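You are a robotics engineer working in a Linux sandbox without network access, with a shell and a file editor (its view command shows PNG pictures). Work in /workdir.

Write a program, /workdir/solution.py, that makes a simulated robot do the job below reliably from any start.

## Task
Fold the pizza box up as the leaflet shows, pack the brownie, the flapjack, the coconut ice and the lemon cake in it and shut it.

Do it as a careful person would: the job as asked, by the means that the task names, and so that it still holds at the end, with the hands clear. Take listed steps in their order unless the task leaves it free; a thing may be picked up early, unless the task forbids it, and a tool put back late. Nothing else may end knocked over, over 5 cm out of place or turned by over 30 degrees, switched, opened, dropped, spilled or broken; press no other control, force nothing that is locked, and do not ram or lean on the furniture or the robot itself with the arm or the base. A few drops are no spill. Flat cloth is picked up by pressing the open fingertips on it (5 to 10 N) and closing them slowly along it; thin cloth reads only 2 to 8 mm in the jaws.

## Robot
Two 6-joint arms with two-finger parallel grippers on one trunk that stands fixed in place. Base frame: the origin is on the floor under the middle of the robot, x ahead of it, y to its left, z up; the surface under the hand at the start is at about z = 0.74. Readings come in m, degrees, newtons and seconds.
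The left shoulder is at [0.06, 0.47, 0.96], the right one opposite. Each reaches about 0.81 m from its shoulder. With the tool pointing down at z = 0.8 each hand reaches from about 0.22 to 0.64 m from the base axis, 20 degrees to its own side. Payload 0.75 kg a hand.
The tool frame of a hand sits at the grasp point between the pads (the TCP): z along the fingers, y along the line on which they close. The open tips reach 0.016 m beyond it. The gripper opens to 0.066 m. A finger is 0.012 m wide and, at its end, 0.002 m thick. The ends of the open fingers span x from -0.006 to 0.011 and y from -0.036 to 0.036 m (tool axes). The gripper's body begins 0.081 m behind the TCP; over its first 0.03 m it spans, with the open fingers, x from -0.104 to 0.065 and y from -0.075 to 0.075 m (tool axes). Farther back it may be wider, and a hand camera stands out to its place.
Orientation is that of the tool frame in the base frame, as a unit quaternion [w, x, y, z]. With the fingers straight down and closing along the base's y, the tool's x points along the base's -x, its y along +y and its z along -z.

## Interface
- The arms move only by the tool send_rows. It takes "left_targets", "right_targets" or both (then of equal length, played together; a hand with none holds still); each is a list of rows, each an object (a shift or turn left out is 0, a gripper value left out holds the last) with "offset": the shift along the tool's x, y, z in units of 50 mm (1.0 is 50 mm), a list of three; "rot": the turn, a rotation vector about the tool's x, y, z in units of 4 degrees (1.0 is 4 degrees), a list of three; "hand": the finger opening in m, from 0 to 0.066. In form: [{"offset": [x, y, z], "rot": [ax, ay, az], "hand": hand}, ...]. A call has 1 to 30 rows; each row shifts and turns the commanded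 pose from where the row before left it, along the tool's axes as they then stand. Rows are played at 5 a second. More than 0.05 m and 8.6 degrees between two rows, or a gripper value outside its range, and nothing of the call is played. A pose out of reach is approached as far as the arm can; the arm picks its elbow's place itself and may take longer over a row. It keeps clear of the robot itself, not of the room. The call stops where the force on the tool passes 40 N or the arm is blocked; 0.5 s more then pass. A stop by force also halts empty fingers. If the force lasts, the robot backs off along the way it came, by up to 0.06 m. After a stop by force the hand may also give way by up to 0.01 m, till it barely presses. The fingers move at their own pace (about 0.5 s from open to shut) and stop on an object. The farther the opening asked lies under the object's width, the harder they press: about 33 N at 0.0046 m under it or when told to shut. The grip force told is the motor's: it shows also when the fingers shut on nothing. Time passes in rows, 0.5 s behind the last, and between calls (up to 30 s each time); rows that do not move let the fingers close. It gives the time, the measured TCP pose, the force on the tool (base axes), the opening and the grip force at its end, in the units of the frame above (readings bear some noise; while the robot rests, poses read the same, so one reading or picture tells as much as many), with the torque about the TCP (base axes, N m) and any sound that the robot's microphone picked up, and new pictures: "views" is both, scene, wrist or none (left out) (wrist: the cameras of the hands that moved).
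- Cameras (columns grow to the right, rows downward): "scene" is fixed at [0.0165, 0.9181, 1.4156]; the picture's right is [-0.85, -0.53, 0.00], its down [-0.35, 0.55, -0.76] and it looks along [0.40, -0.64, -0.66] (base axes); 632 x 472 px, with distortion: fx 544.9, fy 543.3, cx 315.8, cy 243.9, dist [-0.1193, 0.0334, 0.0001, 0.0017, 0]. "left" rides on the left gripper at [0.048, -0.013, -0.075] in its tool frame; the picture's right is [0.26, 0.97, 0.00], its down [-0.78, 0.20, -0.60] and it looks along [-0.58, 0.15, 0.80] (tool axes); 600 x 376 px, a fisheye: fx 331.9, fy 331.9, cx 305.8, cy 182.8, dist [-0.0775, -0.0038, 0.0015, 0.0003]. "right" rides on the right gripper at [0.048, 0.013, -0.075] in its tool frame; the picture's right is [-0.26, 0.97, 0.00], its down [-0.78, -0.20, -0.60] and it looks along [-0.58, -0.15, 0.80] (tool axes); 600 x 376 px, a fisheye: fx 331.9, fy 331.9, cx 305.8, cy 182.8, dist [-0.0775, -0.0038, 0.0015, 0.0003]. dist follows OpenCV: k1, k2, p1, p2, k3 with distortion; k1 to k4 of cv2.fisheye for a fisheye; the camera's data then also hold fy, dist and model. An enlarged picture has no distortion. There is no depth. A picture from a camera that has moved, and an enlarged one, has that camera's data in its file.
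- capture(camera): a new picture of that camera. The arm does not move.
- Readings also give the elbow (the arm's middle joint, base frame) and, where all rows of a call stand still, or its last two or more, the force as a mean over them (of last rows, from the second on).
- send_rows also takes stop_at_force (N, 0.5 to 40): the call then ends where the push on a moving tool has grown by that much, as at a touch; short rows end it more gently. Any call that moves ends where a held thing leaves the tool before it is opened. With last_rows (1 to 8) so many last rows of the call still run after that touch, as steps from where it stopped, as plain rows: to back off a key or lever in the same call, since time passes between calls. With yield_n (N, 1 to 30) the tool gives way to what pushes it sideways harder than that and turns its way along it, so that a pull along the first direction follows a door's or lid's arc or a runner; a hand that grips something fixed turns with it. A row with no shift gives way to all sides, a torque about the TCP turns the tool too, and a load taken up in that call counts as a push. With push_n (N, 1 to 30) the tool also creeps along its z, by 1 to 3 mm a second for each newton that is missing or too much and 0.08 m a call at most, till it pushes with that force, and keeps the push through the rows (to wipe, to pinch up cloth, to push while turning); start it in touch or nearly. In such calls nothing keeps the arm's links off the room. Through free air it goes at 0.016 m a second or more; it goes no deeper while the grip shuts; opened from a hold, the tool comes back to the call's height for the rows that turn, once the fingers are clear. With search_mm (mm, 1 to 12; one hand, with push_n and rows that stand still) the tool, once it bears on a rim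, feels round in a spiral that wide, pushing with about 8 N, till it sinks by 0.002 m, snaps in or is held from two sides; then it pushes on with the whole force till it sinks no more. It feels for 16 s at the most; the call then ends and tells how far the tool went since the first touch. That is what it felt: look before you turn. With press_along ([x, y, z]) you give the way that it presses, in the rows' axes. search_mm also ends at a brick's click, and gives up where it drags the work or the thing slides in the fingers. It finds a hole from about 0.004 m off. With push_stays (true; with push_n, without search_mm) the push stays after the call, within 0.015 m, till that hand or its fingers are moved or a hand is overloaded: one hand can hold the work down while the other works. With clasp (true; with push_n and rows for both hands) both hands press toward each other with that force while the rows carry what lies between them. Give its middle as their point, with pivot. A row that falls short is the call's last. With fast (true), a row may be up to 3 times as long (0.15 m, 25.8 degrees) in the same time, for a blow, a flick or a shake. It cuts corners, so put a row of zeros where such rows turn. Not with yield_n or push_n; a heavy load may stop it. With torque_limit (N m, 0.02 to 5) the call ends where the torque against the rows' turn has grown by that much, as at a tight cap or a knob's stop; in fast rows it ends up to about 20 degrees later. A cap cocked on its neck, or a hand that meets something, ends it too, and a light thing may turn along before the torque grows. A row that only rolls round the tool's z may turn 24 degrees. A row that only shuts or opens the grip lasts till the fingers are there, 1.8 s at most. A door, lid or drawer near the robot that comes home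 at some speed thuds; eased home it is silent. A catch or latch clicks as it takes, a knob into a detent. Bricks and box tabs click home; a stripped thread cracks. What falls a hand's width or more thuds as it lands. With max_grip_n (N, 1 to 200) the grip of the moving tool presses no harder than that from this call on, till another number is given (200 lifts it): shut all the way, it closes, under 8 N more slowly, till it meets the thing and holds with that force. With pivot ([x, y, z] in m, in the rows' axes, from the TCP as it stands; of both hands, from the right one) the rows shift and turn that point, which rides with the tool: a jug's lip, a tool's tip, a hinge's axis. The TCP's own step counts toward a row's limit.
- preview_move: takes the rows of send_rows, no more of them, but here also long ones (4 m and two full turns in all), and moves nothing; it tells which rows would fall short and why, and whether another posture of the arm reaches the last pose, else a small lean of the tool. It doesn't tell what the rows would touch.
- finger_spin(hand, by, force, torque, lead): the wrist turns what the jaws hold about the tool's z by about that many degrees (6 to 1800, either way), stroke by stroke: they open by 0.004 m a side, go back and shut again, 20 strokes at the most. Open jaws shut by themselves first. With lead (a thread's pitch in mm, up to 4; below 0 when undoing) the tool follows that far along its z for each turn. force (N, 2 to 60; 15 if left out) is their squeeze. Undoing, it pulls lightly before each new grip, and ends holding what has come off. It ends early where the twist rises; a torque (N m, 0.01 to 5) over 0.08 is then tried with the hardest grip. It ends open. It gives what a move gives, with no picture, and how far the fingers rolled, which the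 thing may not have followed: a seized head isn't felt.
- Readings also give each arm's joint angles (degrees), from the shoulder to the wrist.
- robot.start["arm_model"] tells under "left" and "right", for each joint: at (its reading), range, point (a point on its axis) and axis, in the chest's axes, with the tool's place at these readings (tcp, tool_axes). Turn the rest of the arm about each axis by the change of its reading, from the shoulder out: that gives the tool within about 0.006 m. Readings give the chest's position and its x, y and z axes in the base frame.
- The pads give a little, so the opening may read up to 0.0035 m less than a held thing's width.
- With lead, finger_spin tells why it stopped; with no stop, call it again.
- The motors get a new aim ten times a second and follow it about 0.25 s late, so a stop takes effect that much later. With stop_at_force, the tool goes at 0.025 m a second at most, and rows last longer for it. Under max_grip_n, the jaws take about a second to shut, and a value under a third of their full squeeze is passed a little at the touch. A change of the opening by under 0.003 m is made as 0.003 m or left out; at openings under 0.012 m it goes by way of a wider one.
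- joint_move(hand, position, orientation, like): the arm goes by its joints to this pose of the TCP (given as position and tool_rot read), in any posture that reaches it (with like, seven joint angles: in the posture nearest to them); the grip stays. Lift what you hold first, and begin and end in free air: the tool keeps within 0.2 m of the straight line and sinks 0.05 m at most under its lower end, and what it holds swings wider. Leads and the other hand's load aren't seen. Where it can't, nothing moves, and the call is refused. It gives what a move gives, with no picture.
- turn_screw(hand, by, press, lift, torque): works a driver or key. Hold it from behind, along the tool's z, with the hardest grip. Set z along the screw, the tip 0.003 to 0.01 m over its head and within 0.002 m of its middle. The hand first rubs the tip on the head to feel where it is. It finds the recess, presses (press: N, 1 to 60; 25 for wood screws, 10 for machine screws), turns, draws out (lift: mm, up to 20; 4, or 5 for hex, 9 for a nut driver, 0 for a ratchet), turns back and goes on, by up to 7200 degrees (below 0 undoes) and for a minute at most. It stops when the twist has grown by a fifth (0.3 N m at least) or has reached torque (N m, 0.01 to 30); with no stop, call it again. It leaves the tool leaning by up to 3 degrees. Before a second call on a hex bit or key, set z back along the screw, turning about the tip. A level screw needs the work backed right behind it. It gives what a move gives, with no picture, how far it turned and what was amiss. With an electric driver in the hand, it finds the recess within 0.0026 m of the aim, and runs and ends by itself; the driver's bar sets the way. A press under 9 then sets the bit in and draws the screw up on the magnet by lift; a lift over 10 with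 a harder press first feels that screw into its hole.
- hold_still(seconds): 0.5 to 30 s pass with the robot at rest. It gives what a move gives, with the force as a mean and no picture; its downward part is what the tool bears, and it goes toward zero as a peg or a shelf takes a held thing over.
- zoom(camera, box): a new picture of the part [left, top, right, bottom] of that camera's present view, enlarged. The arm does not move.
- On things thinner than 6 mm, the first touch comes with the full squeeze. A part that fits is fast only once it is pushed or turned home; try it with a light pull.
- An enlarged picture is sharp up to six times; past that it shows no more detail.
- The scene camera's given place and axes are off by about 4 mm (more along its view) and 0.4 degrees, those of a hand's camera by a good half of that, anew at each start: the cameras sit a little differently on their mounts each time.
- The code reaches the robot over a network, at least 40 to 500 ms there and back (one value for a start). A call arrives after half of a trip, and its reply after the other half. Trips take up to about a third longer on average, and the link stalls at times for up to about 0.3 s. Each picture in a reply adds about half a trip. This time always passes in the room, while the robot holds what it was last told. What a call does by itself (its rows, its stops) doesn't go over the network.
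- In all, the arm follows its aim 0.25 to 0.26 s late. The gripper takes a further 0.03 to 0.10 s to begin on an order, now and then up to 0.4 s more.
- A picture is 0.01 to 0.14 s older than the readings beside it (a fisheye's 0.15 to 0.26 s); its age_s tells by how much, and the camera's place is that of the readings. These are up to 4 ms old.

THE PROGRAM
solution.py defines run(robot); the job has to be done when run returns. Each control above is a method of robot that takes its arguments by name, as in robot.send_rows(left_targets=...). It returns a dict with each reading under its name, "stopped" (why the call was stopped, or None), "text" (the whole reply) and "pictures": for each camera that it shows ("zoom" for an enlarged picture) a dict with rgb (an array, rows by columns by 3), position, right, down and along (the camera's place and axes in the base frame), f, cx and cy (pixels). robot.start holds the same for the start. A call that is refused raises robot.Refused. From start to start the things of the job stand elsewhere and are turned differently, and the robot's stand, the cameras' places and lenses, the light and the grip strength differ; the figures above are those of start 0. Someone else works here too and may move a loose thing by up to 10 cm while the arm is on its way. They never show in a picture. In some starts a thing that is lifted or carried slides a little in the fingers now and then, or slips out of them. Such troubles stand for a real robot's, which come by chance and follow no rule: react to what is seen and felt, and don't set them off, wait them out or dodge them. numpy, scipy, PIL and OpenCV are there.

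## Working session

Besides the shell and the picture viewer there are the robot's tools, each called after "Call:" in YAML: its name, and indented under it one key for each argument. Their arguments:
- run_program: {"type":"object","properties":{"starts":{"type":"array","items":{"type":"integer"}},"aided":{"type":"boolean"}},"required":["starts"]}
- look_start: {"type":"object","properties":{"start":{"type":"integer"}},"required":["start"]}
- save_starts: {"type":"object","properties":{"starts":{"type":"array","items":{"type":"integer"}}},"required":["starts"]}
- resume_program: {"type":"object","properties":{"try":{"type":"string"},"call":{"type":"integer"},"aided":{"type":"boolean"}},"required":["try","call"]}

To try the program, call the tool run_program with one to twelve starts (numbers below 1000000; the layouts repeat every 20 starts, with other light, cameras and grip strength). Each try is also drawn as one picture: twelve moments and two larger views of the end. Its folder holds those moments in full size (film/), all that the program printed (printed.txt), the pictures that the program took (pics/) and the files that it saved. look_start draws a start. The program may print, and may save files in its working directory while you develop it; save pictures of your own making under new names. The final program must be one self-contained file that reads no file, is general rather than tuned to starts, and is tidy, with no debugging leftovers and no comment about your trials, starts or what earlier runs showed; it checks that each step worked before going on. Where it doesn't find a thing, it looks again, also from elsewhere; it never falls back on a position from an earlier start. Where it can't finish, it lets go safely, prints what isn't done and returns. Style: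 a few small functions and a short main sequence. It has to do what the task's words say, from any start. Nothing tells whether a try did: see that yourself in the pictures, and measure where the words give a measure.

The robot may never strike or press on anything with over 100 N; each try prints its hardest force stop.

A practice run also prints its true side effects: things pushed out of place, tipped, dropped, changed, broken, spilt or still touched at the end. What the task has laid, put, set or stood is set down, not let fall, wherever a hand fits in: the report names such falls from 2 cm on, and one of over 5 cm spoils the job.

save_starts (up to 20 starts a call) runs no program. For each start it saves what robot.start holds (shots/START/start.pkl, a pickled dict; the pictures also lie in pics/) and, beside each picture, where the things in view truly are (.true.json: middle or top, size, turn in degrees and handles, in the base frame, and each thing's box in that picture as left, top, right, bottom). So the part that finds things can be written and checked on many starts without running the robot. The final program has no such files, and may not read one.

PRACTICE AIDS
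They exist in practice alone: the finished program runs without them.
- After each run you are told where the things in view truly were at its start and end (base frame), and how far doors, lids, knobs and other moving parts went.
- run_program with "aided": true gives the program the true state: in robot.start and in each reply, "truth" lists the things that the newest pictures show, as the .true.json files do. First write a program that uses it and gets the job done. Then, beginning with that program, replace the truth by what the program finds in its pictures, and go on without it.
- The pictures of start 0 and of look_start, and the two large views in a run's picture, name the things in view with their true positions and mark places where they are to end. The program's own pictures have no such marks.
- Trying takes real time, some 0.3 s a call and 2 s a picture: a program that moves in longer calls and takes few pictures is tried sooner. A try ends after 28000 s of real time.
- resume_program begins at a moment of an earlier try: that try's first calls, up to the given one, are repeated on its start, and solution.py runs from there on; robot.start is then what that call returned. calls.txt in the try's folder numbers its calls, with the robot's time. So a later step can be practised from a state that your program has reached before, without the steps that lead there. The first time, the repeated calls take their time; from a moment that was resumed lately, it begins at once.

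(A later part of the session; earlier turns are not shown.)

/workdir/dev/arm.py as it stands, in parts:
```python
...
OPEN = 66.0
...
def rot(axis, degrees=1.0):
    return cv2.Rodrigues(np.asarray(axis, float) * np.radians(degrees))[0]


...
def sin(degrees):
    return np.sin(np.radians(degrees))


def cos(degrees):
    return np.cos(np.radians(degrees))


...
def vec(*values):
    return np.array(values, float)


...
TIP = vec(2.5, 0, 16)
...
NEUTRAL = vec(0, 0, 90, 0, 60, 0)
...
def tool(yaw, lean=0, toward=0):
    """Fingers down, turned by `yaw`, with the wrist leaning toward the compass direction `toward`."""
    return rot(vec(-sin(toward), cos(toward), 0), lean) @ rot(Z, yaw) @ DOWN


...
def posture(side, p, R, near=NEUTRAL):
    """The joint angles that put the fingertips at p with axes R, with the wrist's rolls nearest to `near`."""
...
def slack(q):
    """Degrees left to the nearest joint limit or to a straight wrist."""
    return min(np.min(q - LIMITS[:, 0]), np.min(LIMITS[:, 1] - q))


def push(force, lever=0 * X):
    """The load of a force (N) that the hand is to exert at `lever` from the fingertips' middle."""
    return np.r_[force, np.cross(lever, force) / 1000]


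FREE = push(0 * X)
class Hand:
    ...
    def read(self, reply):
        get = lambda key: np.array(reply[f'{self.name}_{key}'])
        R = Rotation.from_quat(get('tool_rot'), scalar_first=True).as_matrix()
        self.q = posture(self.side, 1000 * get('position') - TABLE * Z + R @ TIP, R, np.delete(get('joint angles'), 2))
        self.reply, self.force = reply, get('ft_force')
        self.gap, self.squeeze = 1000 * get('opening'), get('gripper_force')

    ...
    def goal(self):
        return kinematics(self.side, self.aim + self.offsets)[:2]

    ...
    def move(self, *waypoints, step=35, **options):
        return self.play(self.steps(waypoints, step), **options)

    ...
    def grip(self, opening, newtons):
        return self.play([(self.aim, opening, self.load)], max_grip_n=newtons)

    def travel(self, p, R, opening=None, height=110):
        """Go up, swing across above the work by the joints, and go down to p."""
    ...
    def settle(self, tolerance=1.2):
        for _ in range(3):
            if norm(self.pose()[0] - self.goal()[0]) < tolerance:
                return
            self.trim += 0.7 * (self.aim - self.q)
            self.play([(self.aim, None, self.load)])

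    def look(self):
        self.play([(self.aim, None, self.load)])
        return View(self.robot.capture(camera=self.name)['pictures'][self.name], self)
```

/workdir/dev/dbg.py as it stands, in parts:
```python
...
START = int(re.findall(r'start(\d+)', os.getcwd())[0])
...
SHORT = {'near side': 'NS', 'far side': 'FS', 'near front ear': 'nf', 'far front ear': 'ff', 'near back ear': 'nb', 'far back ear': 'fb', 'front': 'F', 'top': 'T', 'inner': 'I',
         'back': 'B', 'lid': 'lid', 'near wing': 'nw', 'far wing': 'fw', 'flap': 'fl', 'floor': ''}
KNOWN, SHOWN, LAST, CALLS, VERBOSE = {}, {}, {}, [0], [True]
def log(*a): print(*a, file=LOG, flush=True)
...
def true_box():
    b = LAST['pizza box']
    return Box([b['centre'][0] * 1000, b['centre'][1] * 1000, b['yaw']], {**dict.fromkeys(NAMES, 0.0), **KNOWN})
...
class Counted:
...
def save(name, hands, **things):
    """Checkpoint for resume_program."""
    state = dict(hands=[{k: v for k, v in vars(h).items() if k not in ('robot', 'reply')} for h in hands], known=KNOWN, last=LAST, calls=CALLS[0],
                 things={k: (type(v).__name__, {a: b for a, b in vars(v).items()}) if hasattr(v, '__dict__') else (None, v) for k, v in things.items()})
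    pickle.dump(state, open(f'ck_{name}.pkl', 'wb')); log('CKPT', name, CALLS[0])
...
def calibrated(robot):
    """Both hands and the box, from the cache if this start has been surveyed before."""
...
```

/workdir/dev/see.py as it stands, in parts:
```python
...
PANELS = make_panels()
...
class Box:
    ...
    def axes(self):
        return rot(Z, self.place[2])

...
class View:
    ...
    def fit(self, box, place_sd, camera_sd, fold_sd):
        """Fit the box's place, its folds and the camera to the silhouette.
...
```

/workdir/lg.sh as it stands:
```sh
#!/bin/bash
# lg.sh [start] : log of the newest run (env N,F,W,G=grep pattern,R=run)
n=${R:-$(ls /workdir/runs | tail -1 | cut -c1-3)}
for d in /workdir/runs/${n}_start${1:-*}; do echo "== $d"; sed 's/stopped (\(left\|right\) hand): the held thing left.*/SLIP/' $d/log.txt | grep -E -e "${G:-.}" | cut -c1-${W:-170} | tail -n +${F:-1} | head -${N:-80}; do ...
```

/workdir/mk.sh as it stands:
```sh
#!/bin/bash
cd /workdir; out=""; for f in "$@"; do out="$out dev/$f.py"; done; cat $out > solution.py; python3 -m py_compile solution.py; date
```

Call:
run_program:
  starts: [18,38]
  aided: true

```text
start 18: the program ran to its end; ended at 169 s after 184 calls; force stops 5, the hardest at 43 N; side effects: none; picture: runs/030_start18/film.png
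truly, at the start (base frame, m): pizza box middle [0.392, 0.191, 0.741], turned 3.0 degrees; brownie middle [0.499, -0.299, 0.759], turned -117.0 degrees; pizza box inside top [0.392, 0.192, 0.743], turned 3.0 degrees; flapjack middle [0.537, -0.222, 0.759], turned -115.0 degrees; coconut ice middle [0.409, -0.255, 0.759], turned -113.0 degrees; lemon cake middle [0.448, -0.178, 0.759], turned -116.0 degrees; pizza box left front ear middle [0.285, 0.068, 0.741], turned to -0.0 degrees (shut 90.0, open 0.0); square cake slab middle [0.473, -0.238, 0.744], turned -116.0 degrees; pizza box front wall middle [0.397, 0.074, 0.741], turned to -0.0 degrees (shut 90.0, open 0.0); pizza box wall top middle [0.398, 0.045, 0.741], turned to -0.0 degrees (shut 90.0, open 0.0); pizza box left side middle [0.28, 0.186, 0.741], turned to 0.0 degrees (shut 90.0, open 0.0); pizza box inner wall middle [0.399, 0.016, 0.741], turned to 0.0 degrees (shut 90.0, open 0.0); pizza box right front ear middle [0.509, 0.078, 0.741], turned to -0.0 degrees (shut 90.0, open 0.0); pizza box left back ear middle [0.275, 0.302, 0.741], turned to 0.0 degrees (shut 90.0, open 0.0); pizza box right side middle [0.504, 0.196, 0.741], turned to 0.0 degrees (shut 90.0, open 0.0); pizza box back wall middle [0.386, 0.308, 0.741], turned to -0.0 degrees (shut 90.0, open 0.0)
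truly, at the end (base frame, m): pizza box middle [0.377, 0.162, 0.742], turned 6.0 degrees; brownie middle [0.499, -0.299, 0.759], turned -117.0 degrees; pizza box inside top [0.377, 0.164, 0.743], turned 6.0 degrees; flapjack middle [0.537, -0.222, 0.759], turned -115.0 degrees; lemon cake middle [0.448, -0.178, 0.759], turned -116.0 degrees; pizza box lid flap middle [0.341, 0.497, 0.742], turned to 0.4 degrees (shut 90.0, open 0.0); pizza box lid middle [0.352, 0.39, 0.741], turned to 0.1 degrees (shut 90.0, open 0.0); pizza box left lid wing middle [0.251, 0.382, 0.744], turned to 8.0 degrees (shut 90.0, open 0.0); pizza box right lid wing middle [0.453, 0.404, 0.744], turned to 5.8 degrees (shut 90.0, open 0.0); pizza box back wall middle [0.365, 0.279, 0.742], turned to -0.1 degrees (shut 90.0, open 0.0); pizza box left back ear middle [0.253, 0.266, 0.743], turned to 0.1 degrees (shut 90.0, open 0.0); pizza box right back ear middle [0.476, 0.29, 0.742], turned to 0.3 degrees (shut 90.0, open 0.0); square cake slab middle [0.473, -0.238, 0.744], turned -116.0 degrees; pizza box left side middle [0.266, 0.15, 0.743], turned to 3.5 degrees (shut 90.0, open 0.0); pizza box right side middle [0.489, 0.174, 0.742], turned to 0.4 degrees (shut 90.0, open 0.0); pizza box front wall middle [0.39, 0.046, 0.742], turned to 0.1 degrees (shut 90.0, open 0.0)
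truly, parts that move: pizza box left front ear turns from 90 (shut) to 0 (open) degrees: -0 at the start, -0 to 0.1 on the way, 0.1 at the end; pizza box front wall turns from 90 (shut) to 0 (open) degrees: -0 at the start, -0 to 0.5 on the way, 0.1 at the end; pizza box wall top turns from 90 (shut) to 0 (open) degrees: -0 at the start, -0.2 to -0 on the way, -0.2 at the end; pizza box left side turns from 90 (shut) to 0 (open) degrees: 0 at the start, 0 to 17 on the way, 3.5 at the end; pizza box inner wall turns from 90 (shut) to 0 (open) degrees: 0 at the start, -0.1 to 0 on the way, -0.1 at the end; pizza box right front ear turns from 90 (shut) to 0 (open) degrees: -0 at the start, -0 to 0.4 on the way, 0.3 at the end; pizza box left back ear turns from 90 (shut) to 0 (open) degrees: 0 at the start, 0 to 0.1 on the way, 0.1 at the end; pizza box right side turns from 90 (shut) to 0 (open) degrees: 0 at the start, 0 to 14.7 on the way, 0.4 at the end

start 38: the program ran to its end; ended at 172 s after 193 calls; force stops 7, the hardest at 51 N; side effects: none; picture: runs/030_start38/film.png
truly, at the start (base frame, m): pizza box middle [0.392, 0.191, 0.741], turned 3.0 degrees; brownie middle [0.499, -0.299, 0.759], turned -117.0 degrees; pizza box inside top [0.392, 0.192, 0.743], turned 3.0 degrees; flapjack middle [0.537, -0.222, 0.759], turned -115.0 degrees; coconut ice middle [0.409, -0.255, 0.759], turned -113.0 degrees; lemon cake middle [0.448, -0.178, 0.759], turned -116.0 degrees; pizza box front wall middle [0.397, 0.074, 0.741], turned to -0.0 degrees (shut 90.0, open 0.0); pizza box left front ear middle [0.285, 0.068, 0.741], turned to -0.0 degrees (shut 90.0, open 0.0); pizza box wall top middle [0.398, 0.045, 0.741], turned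 to -0.0 degrees (shut 90.0, open 0.0); pizza box inner wall middle [0.399, 0.016, 0.741], turned to 0.0 degrees (shut 90.0, open 0.0); pizza box left side middle [0.28, 0.186, 0.741], turned to 0.0 degrees (shut 90.0, open 0.0); pizza box right front ear middle [0.509, 0.078, 0.741], turned to -0.0 degrees (shut 90.0, open 0.0); pizza box right side middle [0.504, 0.196, 0.741], turned to 0.0 degrees (shut 90.0, open 0.0); pizza box back wall middle [0.386, 0.308, 0.741], turned to -0.0 degrees (shut 90.0, open 0.0); pizza box left back ear middle [0.275, 0.302, 0.741], turned to 0.0 degrees (shut 90.0, open 0.0); square cake slab middle [0.473, -0.238, 0.744], turned -116.0 degrees
truly, at the end (base frame, m): pizza box middle [0.376, 0.179, 0.742], turned 9.0 degrees; brownie middle [0.499, -0.299, 0.759], turned -117.0 degrees; pizza box inside top [0.375, 0.18, 0.743], turned 9.0 degrees; flapjack middle [0.537, -0.222, 0.759], turned -115.0 degrees; coconut ice middle [0.409, -0.255, 0.759], turned -113.0 degrees; lemon cake middle [0.448, -0.178, 0.759], turned -116.0 degrees; pizza box lid flap middle [0.322, 0.511, 0.742], turned to 2.6 degrees (shut 90.0, open 0.0); pizza box lid middle [0.339, 0.405, 0.741], turned to 0.0 degrees (shut 90.0, open 0.0); pizza box left lid wing middle [0.238, 0.392, 0.744], turned to 7.5 degrees (shut 90.0, open 0.0); pizza box right lid wing middle [0.439, 0.425, 0.744], turned to 7.7 degrees (shut 90.0, open 0.0); pizza box back wall middle [0.357, 0.295, 0.742], turned to -0.0 degrees (shut 90.0, open 0.0); pizza box left back ear middle [0.247, 0.276, 0.744], turned to 0.2 degrees (shut 90.0, open 0.0); pizza box right back ear middle [0.468, 0.312, 0.744], turned to 0.4 degrees (shut 90.0, open 0.0); square cake slab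 middle [0.473, -0.238, 0.744], turned -116.0 degrees; pizza box left side middle [0.265, 0.161, 0.744], turned to 4.7 degrees (shut 90.0, open 0.0); pizza box right side middle [0.486, 0.197, 0.743], turned to 4.1 degrees (shut 90.0, open 0.0)
truly, parts that move: pizza box front wall turns from 90 (shut) to 0 (open) degrees: -0 at the start, -0 to 1 on the way, 0.5 at the end; pizza box left front ear turns from 90 (shut) to 0 (open) degrees: -0 at the start, -0 to 0.4 on the way, 0.2 at the end; pizza box wall top turns from 90 (shut) to 0 (open) degrees: -0 at the start, -0.1 to -0 on the way, -0.1 at the end; pizza box inner wall turns from 90 (shut) to 0 (open) degrees: 0 at the start, -0.1 to 0 on the way, -0.1 at the end; pizza box left side turns from 90 (shut) to 0 (open) degrees: 0 at the start, 0 to 22.2 on the way, 4.7 at the end; pizza box right front ear turns from 90 (shut) to 0 (open) degrees: -0 at the start, -0 to 0.5 on the way, 0.5 at the end; pizza box right side turns from 90 (shut) to 0 (open) degrees: 0 at the start, 0 to 21.2 on the way, 4.1 at the end; pizza box back wall turns from 90 (shut) to 0 (open) degrees: -0 at the start, -0.9 to 0.3 on the way, -0 at the end
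```

```bash
cd /workdir && G='=>' ./lg.sh
```

```text
== /workdir/runs/030_start18
near side {'G': 21, 'P': 29} s1.0 g59 /20 F4,29 F7,28 held 17  => 3.0
near wing {'G': 21, 'P': 29} s1.1 g57 /20 F2,27 F5,32 held 28  => 8.0
far side {'G': 21, 'P': 29} s1.1 g54 /15 F3,16 F9,28 held 14  => 0.4
far side {'G': 21, 'P': 29, 'drag': 0.3} s0.8 g62 /17 F11,25 F11,25 held 0 None => 1.4
far side {'G': 33, 'P': 32} s1.1 g55 /18 F2,21 F9,29 held 15  => 0.5
far wing {'G': 21, 'P': 29} s1.1 g59 /20 F4,25 F12,25 held 21  => 5.8
flap {'G': 21, 'P': 29} s1.0 g61 /20 F-2,27 F4,23 held 14  => 0.3
flap {'G': 21, 'P': 29, 'drag': 0.3} s0.7 g65 /20 F14,31 F13,31 held 11 None => 0.1
flap {'G': 33, 'P': 32} s1.1 g55 /18 F2,22 F4,24 held 14  => 0.4
== /workdir/runs/030_start38
near side {'G': 27, 'P': 29} s1.0 g49 /2 F0,2 F0,2 held 0 None => 0.2
near side {'G': 27, 'P': 29, 'drag': 0.3} s0.8 g49 /1 F-1,0 F-1,0 held 0 None => 1.4
near side {'G': 33, 'P': 32} s0.8 g55 /24 F6,35 F11,31 held 22  => 4.4
near wing {'G': 27, 'P': 29} s1.0 g58 /26 F4,29 F9,32 held 28  => 7.5
far side {'G': 27, 'P': 29} s1.0 g51 /10 F1,18 F10,26 held 14  => 0.6
far side {'G': 27, 'P': 29, 'drag': 0.3} s0.9 g58 /22 F15,28 F14,31 held 21  => 3.9
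far wing {'G': 27, 'P': 29} s1.0 g60 /26 F1,29 F3,32 held 8  => 0.4
far wing {'G': 27, 'P': 29, 'drag': 0.3} s0.8 g58 /21 F15,31 F12,33 held 27  => 7.7
flap {'G': 27, 'P': 29} s1.1 g60 /25 F0,29 F6,32 held 17  => 2.6
```

```bash
cd /workdir
cat > dev/ops.py <<'EOF'


# ------------------------------------------------------------------ creasing a flap with one hand
WIDTH = {'side': 51.5, 'wing': 44.4, 'flap': 42.5, 'inner': 55.4}


def ease(hand, way):
    q, least = NEUTRAL, 99
    for p, R, *_ in way:
        q = posture(hand.side, p, R, q)
        least = min(least, slack(q))
    return least


def springback(angle):
    return max(0, 0.58 * (angle - 12))


def fold_of(box, name):
    return box.folds[name] + (box.folds['top'] if name == 'inner' else 0)


class Straddle:
    """A hand astride a crease: one fingertip, `inside` from it, pins the card while the other works the flap."""

    def __init__(self, hand, box, name):
        _, crease, outward, _ = PANELS['top' if name == 'inner' else name]
        self.hand, self.crease, self.out = hand, box.at(*crease, 3), box.axes() @ vec(cos(outward), sin(outward), 0)
        self.upright = tool(box.place[2] - (90 if outward % 180 == 0 else 0))
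        self.width, self.rest = WIDTH[name.split()[-1]], fold_of(box, name)
        self.inside, self.press, self.drag = min(36, 62 - self.width * cos(self.rest) - 0.06 * self.rest), 0, 0
        self.twist = max((0, 1, -1), key=lambda twist: min(14, ease(hand, self.sweep(twist))))

    def sweep(self, twist):
        self.twist = twist
        return [self.at(lean, 60) for lean in range(0, 46, 5)]

    def at(self, lean, gap, opening=None, z=0):
        """The waypoint at a lean toward the card's middle. A sideways twist keeps the wrist from straightening."""
        n, twist = self.out * cos(lean) + Z * sin(lean), self.twist * np.clip(lean - 16, 0, 18)
        anchor = self.crease - self.inside * self.out + (z + 6 * abs(sin(twist))) * Z
        return (anchor + n * gap / 2, rot(n, twist) @ rot(np.cross(self.out, Z), lean) @ self.upright,
                gap if opening is None else opening, push(-self.press * (Z + self.drag * self.out), -n * gap / 2))

    def step(self, newtons, *pose):
        """Go to a pose, correcting the press toward `newtons` by what was felt last."""
        self.press += 0.55 * (newtons - self.hand.force[2])
        return self.hand.move(self.at(*pose), step=5)

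    def share(self):
        """The part of the press that the pinning fingertip bears."""
        hand = self.hand
        turning = 1000 * hand.moment @ np.cross(Z, self.out) + TIP[2] * hand.force @ self.out
        return 0.5 + turning / (hand.gap * max(hand.force[2], 5))

    def land(self, lean):
        self.hand.move(self.at(lean, OPEN, z=self.width * sin(self.rest) + 8), max_grip_n=9)
        self.hand.settle()
        way, self.press = self.at(lean, OPEN), 16
        return self.hand.move(way, self.at(lean, OPEN), step=15)

    def leave(self):
        p, R = self.hand.goal()
        self.hand.move((p + 5 * Z, R, OPEN, FREE), (p + 5 * Z - (25 + self.width) * R[:, 2], R, OPEN, FREE), max_grip_n=200)

    def pinched(self, lean):
        """The flap's angle and the fingers' gap while its edge is pinched."""
        beyond = np.degrees(np.arcsin(min(0.9, sin(self.rest) + self.inside / self.width * sin(lean))))
        return lean + beyond, self.inside * cos(lean) + self.width * cos(beyond) - 1

    def pinch_up(self):
        """Pinch a low flap's edge against the pinning fingertip and raise it by leaning the hand."""
        hand, flat = self.hand, self.rest < 10
        low, newtons, squeeze = (-3.7, 30, 25) if flat else (1, 22, 14)
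        done = self.land(low)
        while done and flat and self.share() < 0.55 and low < 0:
            low += 0.35
            done = self.step(22, low, OPEN)
        gap = self.pinched(0)[1]
        if not (done and self.step(22, low, gap, gap - 12) and hand.grip(gap - 12, 9)):
            return
        self.inside += np.clip(hand.gap - gap, -5, 4)
        self.drag, leans = 0.2 * flat, [low, low, low, 2, 6, 10, 14, 19, 25, 32, 39, 45]
        for i, lean in enumerate(leans):
            gap = self.pinched(lean)[1]
            if i == 2:
                hand.grip(gap - 10, squeeze)
            if not self.step(newtons, lean, gap, gap - 10) or hand.gap < gap - 8:
                return
        self.press, self.drag = 14, 0
        back = [lean for lean in leans[::-1] if self.pinched(lean)[0] > springback(self.pinched(45)[0])]
        hand.move(*[self.at(lean, self.pinched(lean)[1], gap - 10) for lean in back], max_grip_n=9)
        hand.move(self.at(back[-1], OPEN))

    def overfold(self, dwell):
        """Fold a half raised flap far over toward the pinning fingertip, so that it springs back to upright."""
        way = [(2, OPEN), (10, 56), (20, 50), (32, 43), (45, 35), (45, 24), (45, 12)]
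        if self.land(2) and self.hand.grip(OPEN, 18) and all(self.step(22, *pose) for pose in way):
            self.hand.robot.hold_still(seconds=dwell)
            self.press = 14
            self.hand.move(*[self.at(*pose) for pose in way[::-1]], step=8)


def crease(hand, box, name, enough, dwell=2):
    for _ in range(8):
        hand.travel(*Straddle(hand, box, name).at(0, OPEN, z=120)[:3])
        locate(box, hand)
        straddle = Straddle(hand, box, name)
        if straddle.rest >= enough:
            return
        straddle.pinch_up() if straddle.rest < 38 else straddle.overfold(dwell)
        straddle.leave()
EOF
sed -i "s/self.reply, self.force = reply, get('ft_force')/self.reply, self.force, self.moment = reply, get('ft_force'), get('moment')/" dev/arm.py
cat > dev/e1.py <<'EOF'
def locate(box, hand):
    view = hand.look()
    box.folds.update(KNOWN)
    seen, nudge, cov, support = view.fit(box, (8, 3), (0.5, 0.15), {})
    t = true_box().place
    box.place = seen.place if support > 40 and abs(seen.place - t).max() < 5 else t
    log('  seen', seen.place - t, 'n', support, t, {SHORT[k]: round(v) for k, v in KNOWN.items() if abs(v) > 1})
def run(robot):
    robot = Counted(robot)
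    left, right, box = calibrated(robot)
    for name in ('near side', 'far side') if START == 18 else ('near wing', 'far wing', 'flap'):
        log('---', name)
        crease(left, box, name, 70)
    save('sides', (left, right), box=box)
EOF
./mk.sh arm see cal ops dbg e1
```

```text
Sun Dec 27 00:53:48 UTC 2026
```

Call:
run_program:
  starts: [18,38]
  aided: true

```text
start 18: the program crashed; ended at 155 s after 161 calls; force stops 5, the hardest at 47 N; side effects: pz box left side is still touched; picture: runs/031_start18/film.png
truly, at the start (base frame, m): pizza box middle [0.392, 0.191, 0.741], turned 3.0 degrees; brownie middle [0.499, -0.299, 0.759], turned -117.0 degrees; pizza box inside top [0.392, 0.192, 0.743], turned 3.0 degrees; flapjack middle [0.537, -0.222, 0.759], turned -115.0 degrees; coconut ice middle [0.409, -0.255, 0.759], turned -113.0 degrees; lemon cake middle [0.448, -0.178, 0.759], turned -116.0 degrees; pizza box left front ear middle [0.285, 0.068, 0.741], turned to -0.0 degrees (shut 90.0, open 0.0); square cake slab middle [0.473, -0.238, 0.744], turned -116.0 degrees; pizza box front wall middle [0.397, 0.074, 0.741], turned to -0.0 degrees (shut 90.0, open 0.0); pizza box wall top middle [0.398, 0.045, 0.741], turned to -0.0 degrees (shut 90.0, open 0.0); pizza box left side middle [0.28, 0.186, 0.741], turned to 0.0 degrees (shut 90.0, open 0.0); pizza box inner wall middle [0.399, 0.016, 0.741], turned to 0.0 degrees (shut 90.0, open 0.0); pizza box right front ear middle [0.509, 0.078, 0.741], turned to -0.0 degrees (shut 90.0, open 0.0); pizza box left back ear middle [0.275, 0.302, 0.741], turned to 0.0 degrees (shut 90.0, open 0.0); pizza box right side middle [0.504, 0.196, 0.741], turned to 0.0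 degrees (shut 90.0, open 0.0); pizza box back wall middle [0.386, 0.308, 0.741], turned to -0.0 degrees (shut 90.0, open 0.0)
truly, at the end (base frame, m): pizza box middle [0.472, 0.18, 0.741], turned -6.0 degrees; brownie middle [0.499, -0.299, 0.759], turned -117.0 degrees; pizza box inside top [0.472, 0.181, 0.743], turned -6.0 degrees; flapjack middle [0.537, -0.222, 0.759], turned -115.0 degrees; coconut ice middle [0.409, -0.255, 0.759], turned -113.0 degrees; lemon cake middle [0.448, -0.178, 0.759], turned -116.0 degrees; pizza box left side middle [0.365, 0.191, 0.756], turned to 34.6 degrees (shut 90.0, open 0.0); pizza box left front ear middle [0.352, 0.074, 0.756], turned to -0.0 degrees (shut 90.0, open 0.0); pizza box left back ear middle [0.378, 0.307, 0.756], turned to 0.1 degrees (shut 90.0, open 0.0); pizza box front wall middle [0.459, 0.063, 0.742], turned to 0.2 degrees (shut 90.0, open 0.0); pizza box back wall middle [0.484, 0.296, 0.741], turned to -0.0 degrees (shut 90.0, open 0.0); pizza box wall top middle [0.456, 0.034, 0.742], turned to -0.1 degrees (shut 90.0, open 0.0); pizza box inner wall middle [0.453, 0.006, 0.742], turned to -0.1 degrees (shut 90.0, open 0.0); pizza box right side middle [0.583, 0.167, 0.742], turned to 0.5 degrees (shut 90.0, open 0.0); pizza box left lid wing middle [0.396, 0.422, 0.742], turned to 0.1 degrees (shut 90.0, open 0.0); pizza box right front ear middle [0.57, 0.051, 0.742], turned to 0.2 degrees (shut 90.0, open 0.0)
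truly, parts that move: pizza box left front ear turns from 90 (shut) to 0 (open) degrees: -0 at the start, -0 to -0 on the way, -0 at the end; pizza box front wall turns from 90 (shut) to 0 (open) degrees: -0 at the start, -0 to 0.5 on the way, 0.2 at the end; pizza box wall top turns from 90 (shut) to 0 (open) degrees: -0 at the start, -0.1 to -0 on the way, -0.1 at the end; pizza box left side turns from 90 (shut) to 0 (open) degrees: 0 at the start, 0 to 70.4 on the way, 34.6 at the end; pizza box inner wall turns from 90 (shut) to 0 (open) degrees: 0 at the start, -0.1 to 0 on the way, -0.1 at the end; pizza box right front ear turns from 90 (shut) to 0 (open) degrees: -0 at the start, -0 to 0.3 on the way, 0.2 at the end; pizza box left back ear turns from 90 (shut) to 0 (open) degrees: 0 at the start, 0 to 0.1 on the way, 0.1 at the end; pizza box right side turns from 90 (shut) to 0 (open) degrees: 0 at the start, 0 to 0.5 on the way, 0.5 at the end
Traceback (most recent call last):
  File "solution.py", line 680, in run
    crease(left, box, name, 70)
    ~~~~~~^^^^^^^^^^^^^^^^^^^^^
  File "solution.py", line 572, in crease
    hand.travel(*Straddle(hand, box, name).at(0, OPEN, z=120)[:3])
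    ~~~~~~~~~~~^^^^^^^^^^^^^^^^^^^^^^^^^^^^^^^^^^^^^^^^^^^^^^^^^^^
  File "solution.py", line 212, in travel
    raise Trouble(f'the {self.name} arm cannot reach far enough')
<run_path>.Trouble: the left arm cannot reach far enough

start 38: the program ran to its end; ended at 416 s after 439 calls; force stops 8, the hardest at 50 N; side effects: none; picture: runs/031_start38/film.png
truly, at the start (base frame, m): pizza box middle [0.392, 0.191, 0.741], turned 3.0 degrees; brownie middle [0.499, -0.299, 0.759], turned -117.0 degrees; pizza box inside top [0.392, 0.192, 0.743], turned 3.0 degrees; flapjack middle [0.537, -0.222, 0.759], turned -115.0 degrees; coconut ice middle [0.409, -0.255, 0.759], turned -113.0 degrees; lemon cake middle [0.448, -0.178, 0.759], turned -116.0 degrees; pizza box front wall middle [0.397, 0.074, 0.741], turned to -0.0 degrees (shut 90.0, open 0.0); pizza box left front ear middle [0.285, 0.068, 0.741], turned to -0.0 degrees (shut 90.0, open 0.0); pizza box wall top middle [0.398, 0.045, 0.741], turned to -0.0 degrees (shut 90.0, open 0.0); pizza box inner wall middle [0.399, 0.016, 0.741], turned to 0.0 degrees (shut 90.0, open 0.0); pizza box left side middle [0.28, 0.186, 0.741], turned to 0.0 degrees (shut 90.0, open 0.0); pizza box right front ear middle [0.509, 0.078, 0.741], turned to -0.0 degrees (shut 90.0, open 0.0); pizza box right side middle [0.504, 0.196, 0.741], turned to 0.0 degrees (shut 90.0, open 0.0); pizza box back wall middle [0.386, 0.308, 0.741], turned to -0.0 degrees (shut 90.0, open 0.0); pizza box left back ear middle [0.275, 0.302, 0.741], turned to 0.0 degrees (shut 90.0, open 0.0); square cake slab middle [0.473, -0.238, 0.744], turned -116.0 degrees
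truly, at the end (base frame, m): pizza box middle [0.46, 0.098, 0.742], turned 20.0 degrees; brownie middle [0.499, -0.299, 0.759], turned -117.0 degrees; pizza box inside top [0.459, 0.1, 0.743], turned 20.0 degrees; flapjack middle [0.537, -0.222, 0.759], turned -115.0 degrees; coconut ice middle [0.409, -0.255, 0.759], turned -113.0 degrees; lemon cake middle [0.448, -0.178, 0.759], turned -116.0 degrees; pizza box lid flap middle [0.345, 0.41, 0.754], turned to 36.8 degrees (shut 90.0, open 0.0); pizza box lid middle [0.38, 0.313, 0.741], turned to 0.1 degrees (shut 90.0, open 0.0); pizza box left lid wing middle [0.296, 0.286, 0.76], turned to 70.5 degrees (shut 90.0, open 0.0); pizza box right lid wing middle [0.473, 0.351, 0.751], turned to 28.2 degrees (shut 90.0, open 0.0); pizza box back wall middle [0.419, 0.208, 0.742], turned to -0.1 degrees (shut 90.0, open 0.0); pizza box right back ear middle [0.525, 0.247, 0.742], turned to 0.3 degrees (shut 90.0, open 0.0); pizza box left back ear middle [0.314, 0.169, 0.742], turned to 0.3 degrees (shut 90.0, open 0.0); square cake slab middle [0.473, -0.238, 0.744], turned -116.0 degrees; pizza box right side middle [0.565, 0.137, 0.742], turned to 0.2 degrees (shut 90.0, open 0.0); pizza box left side middle [0.355, 0.059, 0.742], turned to 0.3 degrees (shut 90.0, open 0.0)
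truly, parts that move: pizza box front wall turns from 90 (shut) to 0 (open) degrees: -0 at the start, -0 to -0 on the way, -0 at the end; pizza box left front ear turns from 90 (shut) to 0 (open) degrees: -0 at the start, -0 to -0 on the way, -0 at the end; pizza box wall top turns from 90 (shut) to 0 (open) degrees: -0 at the start, -0 to -0 on the way, -0 at the end; pizza box inner wall turns from 90 (shut) to 0 (open) degrees: 0 at the start, 0 to 0 on the way, 0 at the end; pizza box left side turns from 90 (shut) to 0 (open) degrees: 0 at the start, 0 to 1.4 on the way, 0.3 at the end; pizza box right front ear turns from 90 (shut) to 0 (open) degrees: -0 at the start, -0 to -0 on the way, -0 at the end; pizza box right side turns from 90 (shut) to 0 (open) degrees: 0 at the start, -0.1 to 0.3 on the way, 0.2 at the end; pizza box back wall turns from 90 (shut) to 0 (open) degrees: -0 at the start, -3.4 to -0 on the way, -0.1 at the end
```

```bash
cd /workdir && G='seen|---|SLIP|stop|CKPT|short' ./lg.sh
```

```text
== /workdir/runs/031_start18
--- near side
  seen [ 1.3  0.2 -0.2] n 136 [392. 191.   3.] {}
  seen [ 1.2  0.4 -0. ] n 135 [420. 186.  -3.] {'NS': 5}
  seen [0.8 1.7 0.1] n 115 [435. 180.  -8.] {'NS': 12}
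  seen [2.  0.5 0.6] n 95 [440. 179.  -9.] {'NS': 25}
  seen [ 2.7  0.2 -0.1] n 97 [455. 182.  -8.] {'NS': 35}
  seen [ 2.   0.7 -0.1] n 112 [463. 181.  -7.] {'NS': 35}
  seen [ 1.8  0.9 -0. ] n 112 [465. 181.  -7.] {'NS': 35}
  seen [0.9 0.6 0.5] n 111 [469. 180.  -7.] {'NS': 35}
--- far side
== /workdir/runs/031_start38
--- near wing
  seen [-2.9  2.2 -0.5] n 137 [392. 191.   3.] {}
  seen [-1.8  2.5 -0.5] n 141 [392. 191.   3.] {}
  seen [-2.5  3.  -0.1] n 136 [393. 190.   2.] {'nw': 8}
  seen [-1.6  2.8  0.3] n 138 [395. 190.   1.] {'nw': 9}
  seen [-1.8  1.9 -0.5] n 137 [397. 190.   1.] {'nw': 18}
  seen [-1.6  2.7 -0.3] n 141 [407. 189.  -1.] {'nw': 27}
  seen [-1.5  2.3  0.2] n 135 [414. 189.  -2.] {'nw': 31}
  seen [24.8  5.9  3.4] n 15 [404. 188.  -3.] {'B': -3, 'nw': 49, 'lid': -4}
--- far wing
  seen [-1.2  0.   0.5] n 144 [421. 182.  -5.] {'NS': 1, 'nw': 71}
  seen [-0.1 -0.  -0.3] n 142 [411. 180.  -3.] {'nw': 71, 'fw': 6}
  seen [-0.7 -0.5 -0.4] n 147 [415. 174.   2.] {'nw': 71, 'fw': 28}
  seen [-0.8  0.4  0.5] n 152 [408. 171.   3.] {'nw': 71, 'fw': 28}
  seen [-0.7  0.4 -0.3] n 137 [404. 170.   5.] {'nw': 71, 'fw': 28}
  seen [-1.3  0.8 -0.5] n 137 [400. 169.   6.] {'nw': 71, 'fw': 28}
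  seen [-1.2  1.  -0.4] n 138 [396. 167.   8.] {'nw': 71, 'fw': 28}
  seen [-1.9  0.4 -0.5] n 138 [391. 167.   9.] {'nw': 71, 'fw': 28}
--- flap
  seen [-2.5 -0.1 -0.2] n 52 [385. 165.  10.] {'nw': 71, 'fw': 28}
  seen [-41.9   4.2  -6.2] n 12 [428. 145.  17.] {'nw': 71, 'fl': 10, 'fw': 28}
  seen [-3.4 -0.6 -0.3] n 51 [438. 131.  18.] {'nw': 71, 'fl': 18, 'fw': 28}
  seen [-2.9 -0.2 -0. ] n 51 [448. 117.  19.] {'nw': 70, 'fl': 26, 'fw': 28}
  seen [-3.7 -0.3  0. ] n 48 [458. 102.  20.] {'nw': 70, 'fl': 37, 'fw': 28}
  seen [-3.7 -0.6  0. ] n 55 [459. 101.  20.] {'nw': 70, 'fl': 37, 'fw': 28}
  seen [-3.9  0.1  0. ] n 56 [460.  99.  20.] {'nw': 70, 'fl': 37, 'fw': 28}
  seen [-3.6 -0.7 -0.1] n 54 [459.  99.  20.] {'nw': 70, 'fl': 37, 'fw': 28}
CKPT sides 439
```

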